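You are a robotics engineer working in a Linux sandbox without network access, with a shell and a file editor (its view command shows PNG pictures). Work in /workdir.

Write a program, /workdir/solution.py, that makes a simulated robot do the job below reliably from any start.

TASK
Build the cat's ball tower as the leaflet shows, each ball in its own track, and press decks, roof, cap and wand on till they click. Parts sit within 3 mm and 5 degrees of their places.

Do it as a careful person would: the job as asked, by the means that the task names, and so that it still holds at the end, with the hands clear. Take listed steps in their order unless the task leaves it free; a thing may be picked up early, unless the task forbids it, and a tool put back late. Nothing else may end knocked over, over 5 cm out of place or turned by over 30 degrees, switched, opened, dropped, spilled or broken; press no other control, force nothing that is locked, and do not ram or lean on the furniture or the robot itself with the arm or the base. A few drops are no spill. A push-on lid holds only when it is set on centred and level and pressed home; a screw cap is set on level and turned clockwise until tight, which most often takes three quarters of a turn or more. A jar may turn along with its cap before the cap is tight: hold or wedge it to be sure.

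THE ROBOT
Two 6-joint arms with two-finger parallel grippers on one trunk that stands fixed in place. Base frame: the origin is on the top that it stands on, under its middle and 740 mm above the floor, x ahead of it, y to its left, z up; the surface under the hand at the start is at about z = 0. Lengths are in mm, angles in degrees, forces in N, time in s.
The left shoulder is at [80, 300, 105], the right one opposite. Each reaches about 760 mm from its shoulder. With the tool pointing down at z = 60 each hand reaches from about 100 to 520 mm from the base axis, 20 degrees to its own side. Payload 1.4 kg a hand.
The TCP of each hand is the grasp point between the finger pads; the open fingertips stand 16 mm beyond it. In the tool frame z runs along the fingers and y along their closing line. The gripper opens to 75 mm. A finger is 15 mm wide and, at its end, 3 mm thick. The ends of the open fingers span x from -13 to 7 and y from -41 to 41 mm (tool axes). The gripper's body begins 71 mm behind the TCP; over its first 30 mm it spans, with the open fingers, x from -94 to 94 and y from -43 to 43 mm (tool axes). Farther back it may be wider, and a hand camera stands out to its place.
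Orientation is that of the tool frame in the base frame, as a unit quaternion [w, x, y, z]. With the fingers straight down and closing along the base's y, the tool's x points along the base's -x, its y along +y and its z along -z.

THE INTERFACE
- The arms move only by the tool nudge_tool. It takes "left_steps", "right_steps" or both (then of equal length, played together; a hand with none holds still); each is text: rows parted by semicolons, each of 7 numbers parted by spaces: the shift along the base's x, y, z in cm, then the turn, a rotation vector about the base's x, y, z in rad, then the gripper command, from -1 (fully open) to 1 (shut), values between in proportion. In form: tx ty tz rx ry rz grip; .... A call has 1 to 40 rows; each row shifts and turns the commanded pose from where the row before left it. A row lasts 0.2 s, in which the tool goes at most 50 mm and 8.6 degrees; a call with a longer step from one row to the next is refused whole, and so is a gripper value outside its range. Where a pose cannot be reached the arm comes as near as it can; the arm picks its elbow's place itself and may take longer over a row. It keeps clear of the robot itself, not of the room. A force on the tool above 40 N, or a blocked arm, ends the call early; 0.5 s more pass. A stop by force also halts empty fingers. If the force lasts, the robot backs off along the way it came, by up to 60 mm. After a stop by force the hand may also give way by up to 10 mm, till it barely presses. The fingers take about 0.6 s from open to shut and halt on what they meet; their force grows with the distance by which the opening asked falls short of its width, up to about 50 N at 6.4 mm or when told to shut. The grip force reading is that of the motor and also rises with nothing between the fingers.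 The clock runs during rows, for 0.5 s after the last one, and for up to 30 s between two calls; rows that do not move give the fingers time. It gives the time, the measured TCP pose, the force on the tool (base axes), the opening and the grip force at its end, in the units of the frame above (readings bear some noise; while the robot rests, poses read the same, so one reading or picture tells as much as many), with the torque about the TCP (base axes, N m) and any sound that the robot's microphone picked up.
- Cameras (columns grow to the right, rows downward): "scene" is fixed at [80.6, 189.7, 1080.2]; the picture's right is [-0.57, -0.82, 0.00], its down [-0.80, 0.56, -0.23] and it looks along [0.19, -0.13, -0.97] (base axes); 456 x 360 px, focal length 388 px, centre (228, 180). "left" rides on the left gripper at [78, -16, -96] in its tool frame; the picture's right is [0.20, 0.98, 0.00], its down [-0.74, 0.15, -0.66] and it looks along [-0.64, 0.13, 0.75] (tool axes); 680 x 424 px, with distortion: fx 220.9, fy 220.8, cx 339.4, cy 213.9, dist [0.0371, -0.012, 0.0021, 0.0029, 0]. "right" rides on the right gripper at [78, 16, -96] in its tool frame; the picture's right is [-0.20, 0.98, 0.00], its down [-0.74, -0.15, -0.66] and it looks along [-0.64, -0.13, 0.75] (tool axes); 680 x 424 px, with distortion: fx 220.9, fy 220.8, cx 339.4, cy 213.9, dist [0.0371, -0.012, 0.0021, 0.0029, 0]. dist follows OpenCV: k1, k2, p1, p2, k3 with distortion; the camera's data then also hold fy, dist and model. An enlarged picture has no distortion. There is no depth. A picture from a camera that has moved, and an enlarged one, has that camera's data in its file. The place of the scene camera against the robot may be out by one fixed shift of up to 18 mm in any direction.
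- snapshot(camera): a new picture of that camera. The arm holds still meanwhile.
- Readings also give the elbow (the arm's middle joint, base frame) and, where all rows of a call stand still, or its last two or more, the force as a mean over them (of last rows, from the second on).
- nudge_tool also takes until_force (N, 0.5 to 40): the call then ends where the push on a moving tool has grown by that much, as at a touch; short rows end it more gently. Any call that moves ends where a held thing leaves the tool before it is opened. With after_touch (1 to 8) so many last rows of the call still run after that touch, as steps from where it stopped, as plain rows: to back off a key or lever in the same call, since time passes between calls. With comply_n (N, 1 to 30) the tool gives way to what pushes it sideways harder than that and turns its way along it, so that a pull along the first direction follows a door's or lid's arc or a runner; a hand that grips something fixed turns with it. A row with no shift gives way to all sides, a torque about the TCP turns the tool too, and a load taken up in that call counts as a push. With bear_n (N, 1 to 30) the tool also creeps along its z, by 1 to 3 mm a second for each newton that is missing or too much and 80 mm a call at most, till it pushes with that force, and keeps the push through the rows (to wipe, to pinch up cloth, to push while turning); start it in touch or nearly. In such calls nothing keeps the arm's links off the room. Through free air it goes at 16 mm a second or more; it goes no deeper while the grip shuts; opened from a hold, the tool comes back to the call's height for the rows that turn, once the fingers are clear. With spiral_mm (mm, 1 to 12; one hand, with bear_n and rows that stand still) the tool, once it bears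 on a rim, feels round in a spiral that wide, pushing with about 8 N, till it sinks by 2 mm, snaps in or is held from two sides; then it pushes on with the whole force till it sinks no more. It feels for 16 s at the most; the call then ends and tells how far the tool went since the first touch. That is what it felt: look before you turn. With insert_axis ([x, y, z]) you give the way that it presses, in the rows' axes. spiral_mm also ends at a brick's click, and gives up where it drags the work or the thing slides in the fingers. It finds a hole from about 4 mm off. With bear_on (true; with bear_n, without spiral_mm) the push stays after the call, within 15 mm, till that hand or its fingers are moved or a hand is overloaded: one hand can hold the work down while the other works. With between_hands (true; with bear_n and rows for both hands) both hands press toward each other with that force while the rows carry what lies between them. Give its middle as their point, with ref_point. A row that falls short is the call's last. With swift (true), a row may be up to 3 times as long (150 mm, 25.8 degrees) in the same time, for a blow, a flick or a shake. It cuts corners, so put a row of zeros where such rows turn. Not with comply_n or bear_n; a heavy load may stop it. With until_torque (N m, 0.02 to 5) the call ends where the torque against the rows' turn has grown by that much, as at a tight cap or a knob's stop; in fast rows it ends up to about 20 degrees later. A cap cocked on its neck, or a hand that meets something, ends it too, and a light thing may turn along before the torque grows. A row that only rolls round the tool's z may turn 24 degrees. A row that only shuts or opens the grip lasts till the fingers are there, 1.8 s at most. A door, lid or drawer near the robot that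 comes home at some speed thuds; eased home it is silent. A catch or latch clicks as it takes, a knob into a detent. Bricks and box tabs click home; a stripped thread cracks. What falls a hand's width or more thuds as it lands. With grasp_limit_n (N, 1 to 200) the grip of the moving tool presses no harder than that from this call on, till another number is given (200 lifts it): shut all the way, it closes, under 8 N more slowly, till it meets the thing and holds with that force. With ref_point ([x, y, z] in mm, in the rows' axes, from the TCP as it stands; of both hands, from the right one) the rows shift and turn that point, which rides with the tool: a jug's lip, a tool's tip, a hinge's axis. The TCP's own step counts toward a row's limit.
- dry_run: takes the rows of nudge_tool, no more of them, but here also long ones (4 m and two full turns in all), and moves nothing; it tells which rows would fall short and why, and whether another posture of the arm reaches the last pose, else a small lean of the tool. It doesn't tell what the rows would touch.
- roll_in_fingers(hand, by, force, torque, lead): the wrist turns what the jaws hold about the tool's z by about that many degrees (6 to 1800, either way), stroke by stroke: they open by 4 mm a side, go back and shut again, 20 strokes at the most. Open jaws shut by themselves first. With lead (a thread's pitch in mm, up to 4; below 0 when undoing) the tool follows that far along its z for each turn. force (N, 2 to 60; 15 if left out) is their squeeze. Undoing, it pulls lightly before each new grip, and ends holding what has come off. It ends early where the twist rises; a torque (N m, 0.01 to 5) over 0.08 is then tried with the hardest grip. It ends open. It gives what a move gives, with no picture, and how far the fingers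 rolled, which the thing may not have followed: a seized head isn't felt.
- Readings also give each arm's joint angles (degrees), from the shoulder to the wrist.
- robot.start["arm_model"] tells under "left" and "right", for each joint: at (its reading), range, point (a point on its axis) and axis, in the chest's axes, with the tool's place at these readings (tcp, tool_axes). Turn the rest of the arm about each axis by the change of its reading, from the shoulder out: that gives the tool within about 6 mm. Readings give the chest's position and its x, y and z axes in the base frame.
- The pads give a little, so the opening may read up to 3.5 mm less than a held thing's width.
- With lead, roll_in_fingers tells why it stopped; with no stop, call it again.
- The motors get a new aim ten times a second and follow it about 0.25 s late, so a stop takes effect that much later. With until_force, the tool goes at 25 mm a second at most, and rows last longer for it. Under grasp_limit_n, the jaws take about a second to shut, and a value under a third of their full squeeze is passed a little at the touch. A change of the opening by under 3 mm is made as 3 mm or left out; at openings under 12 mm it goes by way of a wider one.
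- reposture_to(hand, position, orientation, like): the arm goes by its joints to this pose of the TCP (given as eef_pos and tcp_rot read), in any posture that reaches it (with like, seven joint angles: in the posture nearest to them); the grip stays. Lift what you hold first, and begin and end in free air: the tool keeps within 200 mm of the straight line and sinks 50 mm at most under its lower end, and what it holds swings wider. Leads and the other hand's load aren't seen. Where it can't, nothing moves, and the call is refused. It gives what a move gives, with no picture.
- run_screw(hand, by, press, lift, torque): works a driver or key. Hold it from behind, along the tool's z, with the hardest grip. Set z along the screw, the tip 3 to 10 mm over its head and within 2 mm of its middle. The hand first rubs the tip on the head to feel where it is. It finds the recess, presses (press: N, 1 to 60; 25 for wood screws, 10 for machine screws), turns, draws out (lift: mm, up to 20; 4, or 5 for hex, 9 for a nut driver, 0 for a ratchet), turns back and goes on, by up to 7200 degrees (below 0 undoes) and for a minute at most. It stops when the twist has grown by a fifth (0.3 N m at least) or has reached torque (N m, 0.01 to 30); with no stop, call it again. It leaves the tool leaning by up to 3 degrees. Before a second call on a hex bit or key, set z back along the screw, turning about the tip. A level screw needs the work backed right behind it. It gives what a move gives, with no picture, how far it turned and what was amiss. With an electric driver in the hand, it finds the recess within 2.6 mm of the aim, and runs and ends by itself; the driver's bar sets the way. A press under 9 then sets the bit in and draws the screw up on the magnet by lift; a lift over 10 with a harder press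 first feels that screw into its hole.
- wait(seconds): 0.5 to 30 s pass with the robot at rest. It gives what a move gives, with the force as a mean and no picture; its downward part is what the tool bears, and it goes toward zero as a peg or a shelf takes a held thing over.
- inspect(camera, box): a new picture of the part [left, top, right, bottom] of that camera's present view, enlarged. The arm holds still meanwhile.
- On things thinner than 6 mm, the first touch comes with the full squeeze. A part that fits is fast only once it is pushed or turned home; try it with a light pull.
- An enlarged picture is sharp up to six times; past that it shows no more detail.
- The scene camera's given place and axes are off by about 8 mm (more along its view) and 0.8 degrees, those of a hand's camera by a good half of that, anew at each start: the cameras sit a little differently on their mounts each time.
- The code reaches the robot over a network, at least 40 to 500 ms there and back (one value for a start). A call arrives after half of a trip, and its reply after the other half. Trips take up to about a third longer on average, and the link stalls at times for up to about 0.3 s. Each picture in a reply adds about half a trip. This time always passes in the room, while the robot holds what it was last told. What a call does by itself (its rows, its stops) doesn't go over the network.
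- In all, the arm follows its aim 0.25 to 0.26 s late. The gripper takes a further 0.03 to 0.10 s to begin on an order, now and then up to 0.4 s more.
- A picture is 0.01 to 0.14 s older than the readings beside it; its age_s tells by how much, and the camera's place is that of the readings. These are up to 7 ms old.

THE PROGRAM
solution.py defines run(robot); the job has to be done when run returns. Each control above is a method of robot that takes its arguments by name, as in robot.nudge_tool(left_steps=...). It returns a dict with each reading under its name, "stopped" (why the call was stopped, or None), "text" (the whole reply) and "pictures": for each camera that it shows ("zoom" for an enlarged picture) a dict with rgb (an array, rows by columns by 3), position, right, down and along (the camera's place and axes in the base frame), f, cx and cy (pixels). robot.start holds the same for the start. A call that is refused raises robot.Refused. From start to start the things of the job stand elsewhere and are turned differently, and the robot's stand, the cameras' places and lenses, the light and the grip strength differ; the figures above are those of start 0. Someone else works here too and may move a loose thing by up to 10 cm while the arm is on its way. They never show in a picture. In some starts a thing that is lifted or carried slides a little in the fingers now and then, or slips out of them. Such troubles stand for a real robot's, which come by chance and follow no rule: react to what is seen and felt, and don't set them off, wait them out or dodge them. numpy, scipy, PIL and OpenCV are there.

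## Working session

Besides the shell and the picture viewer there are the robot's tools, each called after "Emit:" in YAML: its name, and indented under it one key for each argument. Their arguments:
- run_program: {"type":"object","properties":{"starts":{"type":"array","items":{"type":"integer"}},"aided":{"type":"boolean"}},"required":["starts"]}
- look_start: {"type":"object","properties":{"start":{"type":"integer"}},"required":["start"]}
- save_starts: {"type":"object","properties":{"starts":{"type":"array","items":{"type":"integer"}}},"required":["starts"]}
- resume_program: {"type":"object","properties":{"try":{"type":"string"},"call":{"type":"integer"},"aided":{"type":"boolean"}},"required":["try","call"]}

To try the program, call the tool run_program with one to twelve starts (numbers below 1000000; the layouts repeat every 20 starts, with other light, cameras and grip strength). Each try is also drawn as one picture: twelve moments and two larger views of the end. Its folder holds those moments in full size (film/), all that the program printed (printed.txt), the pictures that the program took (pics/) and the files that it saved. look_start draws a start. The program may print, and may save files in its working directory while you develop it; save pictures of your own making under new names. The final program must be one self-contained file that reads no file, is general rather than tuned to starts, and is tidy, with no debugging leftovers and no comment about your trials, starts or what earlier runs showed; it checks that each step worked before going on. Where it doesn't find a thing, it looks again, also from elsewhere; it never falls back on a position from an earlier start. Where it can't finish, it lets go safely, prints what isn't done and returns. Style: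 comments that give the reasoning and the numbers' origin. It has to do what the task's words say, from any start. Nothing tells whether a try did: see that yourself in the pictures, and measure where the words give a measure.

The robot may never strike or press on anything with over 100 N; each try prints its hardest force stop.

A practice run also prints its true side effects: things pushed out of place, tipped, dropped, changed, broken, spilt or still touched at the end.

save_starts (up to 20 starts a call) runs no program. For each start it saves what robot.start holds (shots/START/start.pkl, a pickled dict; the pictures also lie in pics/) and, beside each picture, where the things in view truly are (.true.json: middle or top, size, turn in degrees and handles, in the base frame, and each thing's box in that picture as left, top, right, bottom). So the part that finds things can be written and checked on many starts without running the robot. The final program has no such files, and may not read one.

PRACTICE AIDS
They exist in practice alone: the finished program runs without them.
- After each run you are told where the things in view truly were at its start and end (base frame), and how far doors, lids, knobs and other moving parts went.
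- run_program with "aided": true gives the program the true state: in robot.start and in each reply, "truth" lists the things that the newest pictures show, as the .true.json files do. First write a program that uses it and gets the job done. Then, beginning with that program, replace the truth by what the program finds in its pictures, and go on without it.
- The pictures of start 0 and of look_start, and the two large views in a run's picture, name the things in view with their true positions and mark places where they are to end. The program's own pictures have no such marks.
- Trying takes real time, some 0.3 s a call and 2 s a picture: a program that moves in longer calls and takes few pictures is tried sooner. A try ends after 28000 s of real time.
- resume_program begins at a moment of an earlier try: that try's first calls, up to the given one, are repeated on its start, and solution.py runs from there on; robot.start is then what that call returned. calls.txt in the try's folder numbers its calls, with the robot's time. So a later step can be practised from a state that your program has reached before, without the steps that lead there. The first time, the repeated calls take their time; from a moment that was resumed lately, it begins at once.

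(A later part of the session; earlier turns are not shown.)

Emit:
run_program:
  starts: [1]
  aided: true

```text
start 1: the program crashed; ended at 5 s after 5 calls; force stops 0; side effects: none; picture: runs/006_start1/film.png
truly, at the start (base frame, mm): ball tower foot middle [372.0, -54.0, 30.0], turned -92.0 degrees; track ball middle [274.0, 274.0, 22.0], turned -87.0 degrees; track ball middle [278.0, 204.0, 22.0], turned -87.0 degrees; track ball middle [283.0, 134.0, 22.0], turned -87.0 degrees; catnip pot middle [266.0, -239.0, 28.0], turned -95.0 degrees; wide deck middle [431.0, 213.0, 33.0], turned -87.0 degrees; narrow deck middle [447.0, -321.0, 33.0], turned -95.0 degrees; tower roof middle [296.0, -370.0, 24.0], turned -95.0 degrees; vented cap middle [338.0, -246.0, 16.0], turned -95.0 degrees; teaser wand middle [491.0, -433.0, 59.0], turned -95.0 degrees; parts tray middle [380.0, -335.0, 9.0], turned -95.0 degrees; parts tray middle [386.0, 210.0, 7.0], turned -87.0 degrees; leaflet middle [664.0, 256.0, 133.0], turned -90.0 degrees; orange t-shirt middle [673.0, -141.0, 32.0], its own corners (two of the hem, then the upper outer ends) [[594.0, -145.0, 1.0], [666.0, -137.0, 1.0], [722.0, -239.0, 1.0], [618.0, -64.0, 1.0]], the middle of its top edge [757.0, -164.0, 5.0], 21% lying open
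truly, at the end (base frame, mm): ball tower foot middle [372.0, -54.0, 30.0], turned -92.0 degrees; track ball middle [274.0, 274.0, 22.0], turned -87.0 degrees; track ball middle [278.0, 204.0, 22.0], turned -87.0 degrees; track ball middle [283.0, 134.0, 22.0], turned -87.0 degrees; catnip pot middle [266.0, -239.0, 28.0], turned -95.0 degrees; wide deck middle [431.0, 213.0, 33.0], turned -87.0 degrees; narrow deck middle [447.0, -321.0, 33.0], turned -95.0 degrees; tower roof middle [296.0, -370.0, 24.0], turned -95.0 degrees; vented cap middle [338.0, -246.0, 16.0], turned -95.0 degrees; teaser wand middle [491.0, -433.0, 59.0], turned -95.0 degrees; parts tray middle [380.0, -335.0, 9.0], turned -95.0 degrees; parts tray middle [386.0, 210.0, 7.0], turned -87.0 degrees; leaflet middle [664.0, 256.0, 133.0], turned -90.0 degrees; orange t-shirt middle [673.0, -141.0, 32.0], its own corners (two of the hem, then the upper outer ends) [[594.0, -145.0, 1.0], [666.0, -137.0, 1.0], [722.0, -239.0, 1.0], [618.0, -64.0, 1.0]], the middle of its top edge [757.0, -164.0, 5.0], 21% lying open
Traceback (most recent call last):
  File "solution.py", line 735, in run
    A.measure_mount()
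    ~~~~~~~~~~~~~~~^^
  File "solution.py", line 669, in measure_mount
    view = self.look(np.vstack([self.p + (tips + [x, y, 0]) @ self.R.T for x in (-25, 20) for y in (-16, 16)]))
  File "solution.py", line 649, in look
    lens = self.place_camera(self.lens)
  File "solution.py", line 640, in place_camera
    view.eye = self.p + self.R @ (self.camera_at + self.mount)
                                  ~~~~~~~~~~~~~~~^~~~~~~~~~~~
TypeError: unsupported operand type(s) for +: 'float' and 'NoneType'
```

```bash
cd /workdir/runs/006*/; ls . v | head -20 | tr '\n' ' '; cat log.txt | cut -c1-170
```

```text
.: calls.pkl calls.txt film film.png log.txt pics printed.txt solution.py v  v: 001.jpg 001.pkl 002.jpg 002.pkl 003.jpg 003.pkl mount left [-1.7  2.5 -2.8] 0.25 [v1]
     . 2.4 l 8 [358.2 296.3 199.8] e [-1.9 -3.7 -0.2] [-0.5  1.2 -0.4] F [ 2.1 -0.8  2.3] w 75.1 
mount left [-0.6  2.  -5. ] 0.12 [v2]
mount right [-1.6  1.1  0.5] 4.11 [v3]
     . 4.8 r 8 [ 358.5 -297.2  199. ] e [-1.6  2.8 -1. ] [ 0.8  1.  -0. ] F [ 3.5 -0.3  2.3] w 75.1 
```

```bash
cd /workdir && ls dev dev/src runs && wc -l dev/src/*.py
```

```text
dev:
base0.py
build.py
exp1.py
kin.py
mont.py
pose_ball tower foot.pkl
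pose_catnip pot.pkl
pose_narrow deck.pkl
pose_tower roof.pkl
pose_vented cap.pkl
pose_wide deck.pkl
shape1.py
shape2.py
shape3.py
src
test_spot.py
tips.py
vis.py
wb.py

dev/src:
0_head.py
1_parts.py
2_vision.py
3_arm.py
9_dbg.py

runs:
002_start1
003_start7
004_start5
005_start7
006_start1
   66 dev/src/0_head.py
  118 dev/src/1_parts.py
  285 dev/src/2_vision.py
  215 dev/src/3_arm.py
   31 dev/src/9_dbg.py
  715 total
```

```bash
cd /workdir && cat dev/src/0_head.py dev/src/1_parts.py
```

```text
"""Builds the cat's ball tower in the order of its leaflet.

The arms are soft and their readings lie up to 16 mm and 6 degrees from the truth, so every
grasp and every fit is steered by pictures. All parts are solids of revolution: a model of
their edges, fitted to one picture, gives place and axis. While one hand carries a part, the
other hand's camera watches part and tower from the side and measures the one against the other.

Lengths are in mm, forces in N, angles in degrees unless they are rotation vectors (rad).
"""
import cv2
import numpy as np
from scipy.spatial.transform import Rotation

UP = np.array([0.0, 0.0, 1.0])
ZERO = np.zeros(3)


class Trouble(Exception):
    """A step did not work; it may be tried again."""


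# ---------------------------------------------------------------- geometry

def unit(v):
    return v / np.linalg.norm(v, axis=-1, keepdims=True)


def length(v):
    return float(np.linalg.norm(v))


def turn(rotvec):
    return Rotation.from_rotvec(rotvec).as_matrix()


def rotvec(matrix):
    return Rotation.from_matrix(matrix).as_rotvec()


def swing(a, b):
    """Rotation vector of the shortest turn from direction a to direction b."""
    c = np.cross(a, b)
    s = length(c)
    return c * (np.arctan2(s, a @ b) / s) if s > 1e-9 else ZERO


def frame(axis):
    """Axes of a round thing whose own z points along axis."""
    return turn(swing(UP, axis))


def slant(axis, other=UP):
    return np.degrees(length(swing(other, axis)))


def at_height(p, z):
    return np.array([p[0], p[1], z], float)


def heading(azimuth):
    return np.array([np.cos(np.radians(azimuth)), np.sin(np.radians(azimuth)), 0.0])


def stance(azimuth, tilt):
    """Tool axes with a level closing line and fingers tilted from straight down toward azimuth."""
    return Rotation.from_euler('ZY', [azimuth, -tilt], degrees=True).as_matrix() @ np.diag([-1.0, 1, -1])
# ---------------------------------------------------------------- the parts

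class Solid:
    """A solid of revolution about z, from the corners (r, z) of one or more cross-sections."""
    CELL = 0.25

    def __init__(self, sections, ball=None):
        self.sections = [np.array(s, float) for s in sections]
        self.ball = ball                                  # (radius, height of its middle)
        self.radius, self.height = np.vstack(self.sections).max(0) if sections else (0, 0)
        grid = np.zeros((int(self.height / self.CELL) + 9, int(self.radius / self.CELL) + 5), np.uint8)
        for corners in self.sections:
            cv2.fillPoly(grid, [np.round(corners / self.CELL + [0, 4]).astype(np.int32)], 1)
        # Shaved by one cell, so that a face does not hide its own edge.
        self.grid = cv2.erode(grid, np.ones((3, 3), np.uint8))

    def hides(self, points, eye):
        """Which points does it hide from the eye? Both are given in its own frame."""
        steps = np.arange(1.0, 260, 1.5)                  # finer than the 3 mm walls
        q = points[:, None] + steps[:, None] * unit(eye - points)[:, None]
        row = np.clip(q[..., 2] / self.CELL + 4.5, 0, self.grid.shape[0] - 1).astype(int)
        col = np.minimum(np.hypot(q[..., 0], q[..., 1]) / self.CELL + 0.5, self.grid.shape[1] - 1)
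        return self.grid[row, col.astype(int)].any(1)

    def edges(self, eye, spacing):
        """Points and tangents on its creases and side outlines, in its own frame."""
        points, tangents = [], []
        bearing, away = np.arctan2(eye[1], eye[0]), np.hypot(eye[0], eye[1])
        for corners in self.sections:
            for (r, z), (r2, z2) in zip(corners, np.roll(corners, -1, 0)):
                if r > 1:
                    count = int(np.clip(2 * np.pi * r / spacing, 16, 120))
                    t = bearing + np.linspace(0, 2 * np.pi, count, endpoint=False)
                    points.append(np.c_[r * np.cos(t), r * np.sin(t), np.full(count, z)])
                    tangents.append(np.c_[-np.sin(t), np.cos(t), np.zeros(count)])
                if 1 < r == r2 < away and z2 - z > 3:
                    zs = np.linspace(z + 1, z2 - 1, int(np.clip((z2 - z) / spacing, 2, 30)))
                    for t in bearing + np.array([-1, 1]) * np.arccos(r / away):
                        points.append(np.outer(zs, UP) + [r * np.cos(t), r * np.sin(t), 0])
                        tangents.append(np.tile(UP, (len(zs), 1)))
        if self.ball:
            r, z = self.ball
            sight = z * UP - eye
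            a = unit(np.cross(UP, sight))
            b = np.cross(unit(sight), a)
            k = min(r / length(sight), 0.9)
            t = np.linspace(0, 2 * np.pi, 60, endpoint=False)[:, None]
            points.append(z * UP - k * k * sight + r * np.sqrt(1 - k * k) * (np.cos(t) * a + np.sin(t) * b))
            tangents.append(np.cos(t) * b - np.sin(t) * a)
        return np.vstack(points), np.vstack(tangents)


def sphere(r, z):
    return [(r * np.cos(t), z + r * np.sin(t)) for t in np.linspace(-np.pi / 2, np.pi / 2, 13)]


class Part:
    """What is known of a part beforehand. Heights count from its underside (a ball's middle).

    section, ball  its edges, measured in close-ups and scaled by its overall size
    hull           convex pieces of rings (r, z) that hold it
    patch          the pieces that show in its colour
    rest, seat     its height on the tray, and in the finished tower
    lead           how far it overlaps the part below when seated
    hold, width    where the fingers take it, and how wide it is there
    tilt           the least tilt of the hand for that grasp
    """

    def __init__(self, name, colour, section, hull, rest, seat, lead=0, hold=0, width=0, tilt=15,
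                 squeeze=200, patch=None, ball=None):
        self.name, self.colour, self.hull, self.patch = name, colour, hull, patch or hull
        self.solid = Solid([section] if section else [], ball)
        self.rest, self.seat, self.lead = rest, seat, lead
        self.hold, self.width, self.tilt, self.squeeze = hold, width, tilt, squeeze
        self.radius, self.top = np.vstack(hull).max(0)
        self.bottom = np.vstack(hull)[:, 1].min()
        self.is_ball = not section


def deck(name, colour, radius, sole, **more):
    """Foot and decks: a rim, the 39 mm track, a plateau, the hub and its peg; sole is extra floor."""
    inner = radius - 41.8
    upper = [(radius, 16.8), (radius - 3, 16.8), (radius - 3, 5.7), (inner, 5.7), (inner, 11.8),
             (inner - 2, 13.8), (26, 13.8), (26, 45), (16.8, 45), (16.8, 56), (14.8, 58), (0, 58)]
    hull = [[(radius, 0), (radius, 16.8 + sole)], [(26, 0), (26, 45 + sole)], [(16.8, 45), (16.8, 57 + sole), (15, 58 + sole)]]
    return Part(name, colour, [(0, 0), (radius, 0)] + [(r, z + sole) for r, z in upper], hull, **more)


def ball(colour, carrier):
    part = Part(colour + ' ball', colour, None, [sphere(17.5, 0)], rest=21.5, width=35, squeeze=20,
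                seat=carrier.seat + carrier.top - 58 + 5.7 + 17.5, ball=(17.5, 0))
    part.track = carrier.radius - 22.4                    # radius of the middle of its track
    return part


FOOT = deck('foot', 'teal', 110.5, 2, rest=0, seat=0)
WIDE = deck('wide deck', 'orange', 95.5, 0, rest=4, seat=47, lead=13, hold=31, width=52)
NARROW = deck('narrow deck', 'green', 80.5, 0, rest=4, seat=92, lead=13, hold=31, width=52)
ROOF = Part('roof', 'teal',
            [(0, 0), (65, 0), (65, 4), (26, 16), (26, 39), (25, 40), (21.5, 40), (20.5, 39), (20.5, 17), (0, 17)],
            [[(65, 0), (65, 4), (26, 16)], [(26, 16), (26, 39), (25, 40)]],
            rest=4, seat=137, lead=13, hold=30, width=52)
# The white pot has no colour of its own against the tray: it is known by its dark mouth.
POT = Part('catnip pot', 'dark', [(0, 0), (20.2, 0), (20.2, 48), (17.5, 48), (17.5, 34), (0, 34)],
           [[(20.2, 0), (20.2, 48)]], patch=[[(17.5, 48)]],
           rest=4, seat=154, lead=23, hold=38, width=40.4, squeeze=20)
CAP = Part('cap', 'purple',
           [(0, 0), (17, 0), (17, 7), (21, 7), (21, 16), (20, 17), (8, 17), (8, 23), (5.1, 23), (5.1, 8), (0, 8)],
           [[(17, 0), (17, 7)], [(21, 7), (21, 16), (20, 17)], [(8, 17), (8, 23)]],
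           rest=4, seat=195, lead=7, hold=16, width=42)
# Tilted by less than 38 degrees, the fingers would close on the wand's ball.
WAND = Part('wand', 'pink',
            [(0, 0), (4.8, 0), (4.8, 12), (8, 12), (8, 30), (3.3, 34), (3.3, 81), (0, 81)],
            [[(4.8, 0), (4.8, 12)], [(8, 12), (8, 30), (3.3, 34)], [(3.3, 34), (3.3, 81)], sphere(14, 94)],
            patch=[sphere(14, 94)], ball=(14, 94), rest=5, seat=206, lead=12, hold=24, width=16, tilt=40)

# The leaflet's steps 2 to 10; step 1 is the foot, which stands ready.
STEPS = [ball('red', FOOT), WIDE, ball('blue', WIDE), NARROW, ball('yellow', NARROW), ROOF, POT, CAP, WAND]
```

```bash
cd /workdir && cat dev/src/2_vision.py
```

```text
# ---------------------------------------------------------------- seeing

# Hue range and least saturation once the picture is balanced; the table's saturation stays under 0.3.
COLOURS = {'teal': (168, 208, 0.36), 'orange': (12, 38, 0.5), 'green': (80, 125, 0.38),
           'purple': (245, 305, 0.22), 'pink': (315, 355, 0.24), 'red': (350, 372, 0.5),
           'blue': (211, 240, 0.42), 'yellow': (40, 64, 0.48)}
TABLE_TINT = np.array([-0.13, 0, -0.12])                  # log of its red and blue over green in white light


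class View:
    """A picture with its camera."""

    def __init__(self, picture, gains=(1, 1, 1)):
        self.picture, self.gains = picture, gains  #DBG
        self.eye = np.array(picture['position'], float)
        self.axes = turn(rotvec(np.array([picture['right'], picture['down'], picture['along']]).T))
        self.f = float(picture['f'])
        self.K = np.array([[self.f, 0, picture['cx']], [0, picture.get('fy', self.f), picture['cy']], [0, 0, 1.0]])
        self.dist = np.array(picture.get('dist', np.zeros(5)), float)
        self.soft = cv2.GaussianBlur(picture['rgb'].astype(np.float32) * np.float32(gains), (0, 0), 1.0)
        self.hsv = cv2.cvtColor(self.soft / 255, cv2.COLOR_RGB2HSV)
        self.h, self.w = self.soft.shape[:2]

    def project(self, points):
        c = (np.atleast_2d(points) - self.eye) @ self.axes
        # What lies beside or behind the camera is sent just off the picture.
        c[:, 2] = np.maximum(c[:, 2], 0.45 * np.hypot(c[:, 0], c[:, 1]) + 1e-3)
        return cv2.projectPoints(c, ZERO, ZERO, self.K, self.dist)[0].reshape(-1, 2) - 0.5

    def rays(self, pixels):
        xy = cv2.undistortPoints(np.float64(pixels).reshape(-1, 1, 2) + 0.5, self.K, self.dist).reshape(-1, 2)
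        return unit(np.c_[xy, np.ones(len(xy))] @ self.axes.T)

    def on_plane(self, pixels, z):
        rays = self.rays(pixels)
        return self.eye + rays * ((z - self.eye[2]) / np.minimum(rays[:, 2], -1e-3))[:, None]

    def within(self, pixels):
        return (pixels > 4).all(1) & (pixels < [self.w - 5, self.h - 5]).all(1)

    def sample(self, pixels):
        pixels = pixels.astype(np.float32)
        return cv2.remap(self.soft, pixels[..., 0], pixels[..., 1], cv2.INTER_LINEAR, borderMode=cv2.BORDER_REPLICATE)

    def mask(self, colour):
        hue, sat, val = cv2.split(self.hsv)
        if colour == 'dark':
            mask = (val < 0.48 * np.percentile(val, 90)) & (sat * val < 0.1)
        elif colour == 'black':
            mask = (val < 0.4 * np.percentile(val, 90)) & (sat * val < 0.07)
        else:
            low, high, least = COLOURS[colour]
            mask = ((hue - low) % 360 < high - low) & (sat > least) & (sat * val > 0.05)
        return cv2.morphologyEx(mask.astype(np.uint8), cv2.MORPH_OPEN, np.ones((3, 3), np.uint8))

    def draw(self, pieces, p, axis):
        mask = np.zeros((self.h, self.w), np.uint8)
        for piece in pieces:
            pixels = np.clip(self.project(ring_points([piece], p, axis)), -5000, 5000)
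            cv2.fillConvexPoly(mask, cv2.convexHull(np.round(pixels).astype(np.int32)), 1)
        return mask


def ring_points(pieces, p, axis):
    t = np.linspace(0, 2 * np.pi, 36, endpoint=False)
    rings = [np.c_[r * np.cos(t), r * np.sin(t), np.full(len(t), z)] for piece in pieces for r, z in piece]
    return p + np.vstack(rings) @ frame(axis).T


def contours(mask):
    found = cv2.findContours(mask, cv2.RETR_EXTERNAL, cv2.CHAIN_APPROX_NONE)[0]
    return [c[:, 0] for c in found if len(c) > 20]


def white_balance(picture):
    """Gains that give the table its true tint. Of the pale things at its level it is the greenest."""
    view = View(picture)
    pixels = np.mgrid[0:view.w:4, 0:view.h:4].reshape(2, -1).T
    rgb = view.soft[pixels[:, 1], pixels[:, 0]] + 1
    x, y, _ = view.on_plane(pixels, 0).T
    pale = (x > 0) & (x < 700) & (abs(y) < 650) & (rgb[:, 1] > 70) & (rgb.min(1) > 0.55 * rgb.max(1))
    if pale.sum() < 100:
        return np.ones(3)
    tint = np.log(rgb[pale] / rgb[pale][:, 1:2])
    table = np.median(tint[tint[:, 0] <= np.percentile(tint[:, 0], 25)], 0)
    for _ in range(4):
        gap = np.linalg.norm(tint - table, axis=1)
        table = np.median(tint[gap <= max(0.06, gap.min())], 0)
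    return np.exp(np.clip(TABLE_TINT - table, -0.2, 0.2))


class Fit:
    """Place and axis of a thing; share tells how much of the model the picture bears out."""

    def __init__(self, p, axis, share=0.0):
        self.p, self.axis, self.share = p, axis, share


PHI = np.radians(np.arange(0, 360, 3.0))


def outline_gap(pieces, eye, rays):
    """By how much each ray misses a solid (negative: cuts it), the normal and the point there.

    Seen along a ray, each convex piece is the hull of its rings; the gap to a hull is the
    largest gap to any of its tangent planes.
    """
    a = unit(np.cross(UP, rays) + [1e-9, 0, 0])
    b = np.cross(rays, a)
    nz = np.outer(b[:, 2], np.sin(PHI))
    nr = np.sqrt(1 - nz ** 2)
    reach = np.outer(a @ eye, np.cos(PHI)) + np.outer(b @ eye, np.sin(PHI))
    rows = np.arange(len(rays))
    gap, phi, ring = np.full(len(rays), np.inf), np.zeros(len(rays)), np.zeros((len(rays), 2))
    for piece in map(np.array, pieces):
        support = np.array([r * nr + z * nz for r, z in piece])
        gaps = reach - support.max(0)
        j = gaps.argmax(1)
        nearer = gaps[rows, j] < gap
        gap[nearer], phi[nearer] = gaps[rows, j][nearer], PHI[j][nearer]
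        ring[nearer] = piece[support[:, rows, j].argmax(0)][nearer]
    normal = np.cos(phi)[:, None] * a + np.sin(phi)[:, None] * b
    touch = np.c_[ring[:, :1] * unit(normal[:, :2] + 1e-9), ring[:, 1]]
    return gap, normal, eye + ((touch - eye) * rays).sum(1)[:, None] * rays


def fit_outline(view, pieces, mask, guess, slack, lean):
    """Coarse fit of a solid to the outline of a colour mask; slack (mm) and lean (rad) rate the guess."""
    p, axis = guess.p, guess.axis
    lines = contours(mask)
    if not lines:
        return Fit(p, axis)
    pixels = np.vstack(lines).astype(float)
    along = np.vstack([np.roll(c, -4, 0) - np.roll(c, 4, 0) for c in lines]) + 1e-6
    keep = np.flatnonzero(view.within(pixels))
    step = 1 + len(keep) // 350
    keep = keep[::step]
    if len(keep) < 12:
        return Fit(p, axis)
    normal = unit(np.c_[-along[keep, 1], along[keep, 0]])
    rays = view.rays(pixels[keep] + 0.3 * normal)
    outward = unit(view.rays(pixels[keep] + 1.3 * normal) - rays)
    prior = np.diag(1 / np.array([slack] * 3 + [lean] * 2) ** 2)
    fine = max(0.5, 1.1 * length(p - view.eye) / view.f)
    # The reach of each point shrinks step by step, so that fingers and other things drop out.
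    for scale in np.r_[np.geomspace(max(0.5 * slack, fine), fine, 10), fine, fine]:
        R = frame(axis)
        gap, n, touch = outline_gap(pieces, (view.eye - p) @ R, rays @ R)
        n, touch = n @ R.T, touch @ R.T
        agree = (n * outward).sum(1) > 0.8
        weight = agree * np.maximum(0, 1 - (gap / (3 * scale)) ** 2) ** 2
        weight *= 40 / max(weight.sum(), 40) / scale ** 2
        J = np.c_[n, np.cross(touch, n)[:, :2]]
        off = np.r_[p - guess.p, swing(guess.axis, axis)[:2]]
        move = np.linalg.solve(J.T @ (weight[:, None] * J) + prior, J.T @ (weight * gap) - prior @ off)
        p, axis = p + move[:3], turn([move[3], move[4], 0]) @ axis
    expected = sum(view.within(c).sum() for c in contours(view.draw(pieces, p, axis)))
    return Fit(p, axis, (agree & (abs(gap) < 2 * fine)).sum() * step / max(expected, 30))


def edge_peaks(view, pixels, normal, reach):
    """Along each normal: the offsets (px) of colour steps, and how clear each is (0 to 1)."""
    s = np.arange(-reach - 1.5, reach + 1.6, 0.5)
    side = np.c_[-normal[:, 1], normal[:, 0]]
    colours = np.mean([view.sample((pixels + k * side)[:, None] + s[:, None] * normal[:, None]) for k in (-2, 0, 2)], 0)
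    slope = np.linalg.norm(colours[:, 2:] - colours[:, :-2], axis=2)
    before, here, after = slope[:, :-2], slope[:, 1:-1], slope[:, 2:]
    offset = s[2:-2] + 0.25 * np.clip((before - after) / np.minimum(before + after - 2 * here, -1e-6), -1, 1)
    # Grain makes steps of under 1 % a pixel; from 6 % on a step counts in full.
    contrast = here / (np.linalg.norm(colours[:, 2:-2], axis=2) + 40)
    return offset, ((here > before) & (here >= after)) * np.clip((contrast - 0.01) / 0.05, 0, 1)


def visible_edges(view, solid, p, axis, others):
    R = frame(axis)
    eye = (view.eye - p) @ R
    points, tangents = solid.edges(eye, 6 * length(eye) / view.f)
    keep = view.within(view.project(p + points @ R.T))
    keep[keep] = ~solid.hides(points[keep], eye)
    points, tangents = p + points[keep] @ R.T, tangents[keep] @ R.T
    for other, fit in others:
        R = frame(fit.axis)
        keep = ~other.hides((points - fit.p) @ R, (view.eye - fit.p) @ R)
        points, tangents = points[keep], tangents[keep]
    return points, tangents


def fit_edges(view, solid, guess, slack=4.0, lean=0.06, others=()):
    """Fine fit of all visible edges, from a guess within about 2 mm; others may hide some."""
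    p, axis = guess.p, guess.axis
    prior = np.diag(1 / np.array([slack] * 3 + [lean] * 2) ** 2)
    wide = np.clip(2 * view.f / length(p - view.eye), 2, 12)
    for widths in (np.geomspace(wide, wide / 2, 5), np.geomspace(wide / 2, 1, 6), np.ones(5)):
        points, tangents = visible_edges(view, solid, p, axis, others)
        if len(points) < 15:
            return Fit(p, axis)
        pixels = view.project(points)
        along = unit(view.project(points + 0.2 * tangents) - pixels + 1e-9)
        normal = np.c_[-along[:, 1], along[:, 0]]
        n = np.stack([((view.project(points + 0.1 * e) - pixels) * normal).sum(1) / 0.1 for e in np.eye(3)], 1)
        J = np.c_[n, np.cross(points - p, n)[:, :2]]
        offset, clear = edge_peaks(view, pixels, normal, 3 * widths[0])
        off = np.r_[p - guess.p, swing(guess.axis, axis)[:2]]
        move = np.zeros(5)
        for width in widths:
            # Each point is shared out among the steps near it, or to none.
            match = clear * np.exp(-0.5 * ((offset - (J @ move)[:, None]) / width) ** 2)
            match /= match.sum(1, keepdims=True) + 0.3
            weight = match.sum(1)
            k = 40 / max(weight.sum(), 40) / (0.6 * width) ** 2
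            move = np.linalg.solve(k * J.T @ (weight[:, None] * J) + prior, k * J.T @ (match * offset).sum(1) - prior @ off)
        p, axis = p + move[:3], turn([move[3], move[4], 0]) @ axis
    DBG.edges(view, pixels, weight > 0.3)  #DBG
    return Fit(p, axis, float(np.mean(weight > 0.3)))


def match_patch(view, pieces, mask, guess, reach):
    """The guess, slid across the picture by up to reach (mm) to where its outline suits the mask best."""
    shrink = 4
    drawn = view.draw(pieces, guess.p, guess.axis)
    if drawn.sum() < 30:
        return guess
    middle = guess.p + guess.axis * np.vstack(pieces)[:, 1].mean()
    depth = max((middle - view.eye) @ view.axes[:, 2], 40)
    pad = int(np.clip(reach * view.f / depth / shrink, 1, 60))

    def small(image):
        return cv2.resize(image.astype(np.float32), None, fx=1 / shrink, fy=1 / shrink, interpolation=cv2.INTER_AREA)
    inside = small(drawn)
    band = max(1, int(0.15 * np.sqrt(inside.sum())))
    template = 2 * inside - cv2.dilate(inside, np.ones((2 * band + 1,) * 2, np.uint8))
    score = cv2.matchTemplate(np.pad(small(mask), pad), template, cv2.TM_CCORR)
    dv, du = np.mgrid[-pad:pad + 1, -pad:pad + 1]
    best = np.argmax(score * (1 - 0.08 * np.hypot(du, dv) / pad))
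    shift = view.axes[:, :2] @ [du.flat[best], dv.flat[best]] * shrink * depth / view.f
    return Fit(guess.p + shift, guess.axis)


def fit_part(view, part, guess, slack, lean, others=()):
    """Fits a part that lies within about twice slack of the guess: by its colour, then by its edges."""
    mask = view.mask(part.colour)
    if part.is_ball:
        lean = 1e-4
    # The colour patch of pot and wand tells nothing of their axis.
    coarse_lean = lean if part.patch is part.hull and part.radius > 50 else 1e-3
    starts = [guess]
    if slack > 3:
        starts.append(match_patch(view, part.patch, mask, guess, 2 * slack))
    coarse = max((fit_outline(view, part.patch, mask, s, min(slack, 10), coarse_lean) for s in starts), key=lambda f: f.share)
    if coarse.share < 0.15:
        return Fit(guess.p, guess.axis)
    fine = fit_edges(view, part.solid, coarse, lean=lean, others=others)
    fine = fit_edges(view, part.solid, fine, lean=lean, others=others)
    fine.coarse = coarse.share  #DBG
    return fine


def spot(view, part, z):
    """Places where a picture may show a part that stands upright at height z, as coarse fits."""
    mask = view.mask(part.colour)
    joined = mask if part.colour == 'dark' else cv2.morphologyEx(mask, cv2.MORPH_CLOSE, np.ones((3, 3), np.uint8))
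    count, labels, stats, middles = cv2.connectedComponentsWithStats(joined)
    level = np.vstack(part.patch)[:, 1]
    level = level.mean() if part.radius < 50 else 15
    found = []
    for k in np.argsort(-stats[1:, cv2.CC_STAT_AREA])[:25] + 1:
        area = stats[k, cv2.CC_STAT_AREA]
        p = view.on_plane(middles[k], z + level)[0] - level * UP
        if area < 20 or not on_table(p):
            continue
        expected = view.draw(part.patch, p, UP).sum()
        if not 0.3 * expected < area < 1.8 * expected:
            continue
        fit = fit_outline(view, part.patch, (labels == k).astype(np.uint8), Fit(p, UP), 8 + 0.3 * part.radius, 0.02)
        # A thing of another size fits only at another height.
        allowed = 12 + 0.06 * length(p - view.eye)
        fit.share *= np.exp(-0.5 * ((fit.p[2] - z) / allowed) ** 2)
        middle = view.on_plane(view.project(fit.p + level * UP), z + level)[0]
        if fit.share > 0.25 and on_table(middle):
            found.append(Fit(at_height(middle, z), UP, fit.share))
    return found


def on_table(p):
    return 60 < p[0] < 680 and abs(p[1]) < 680
```

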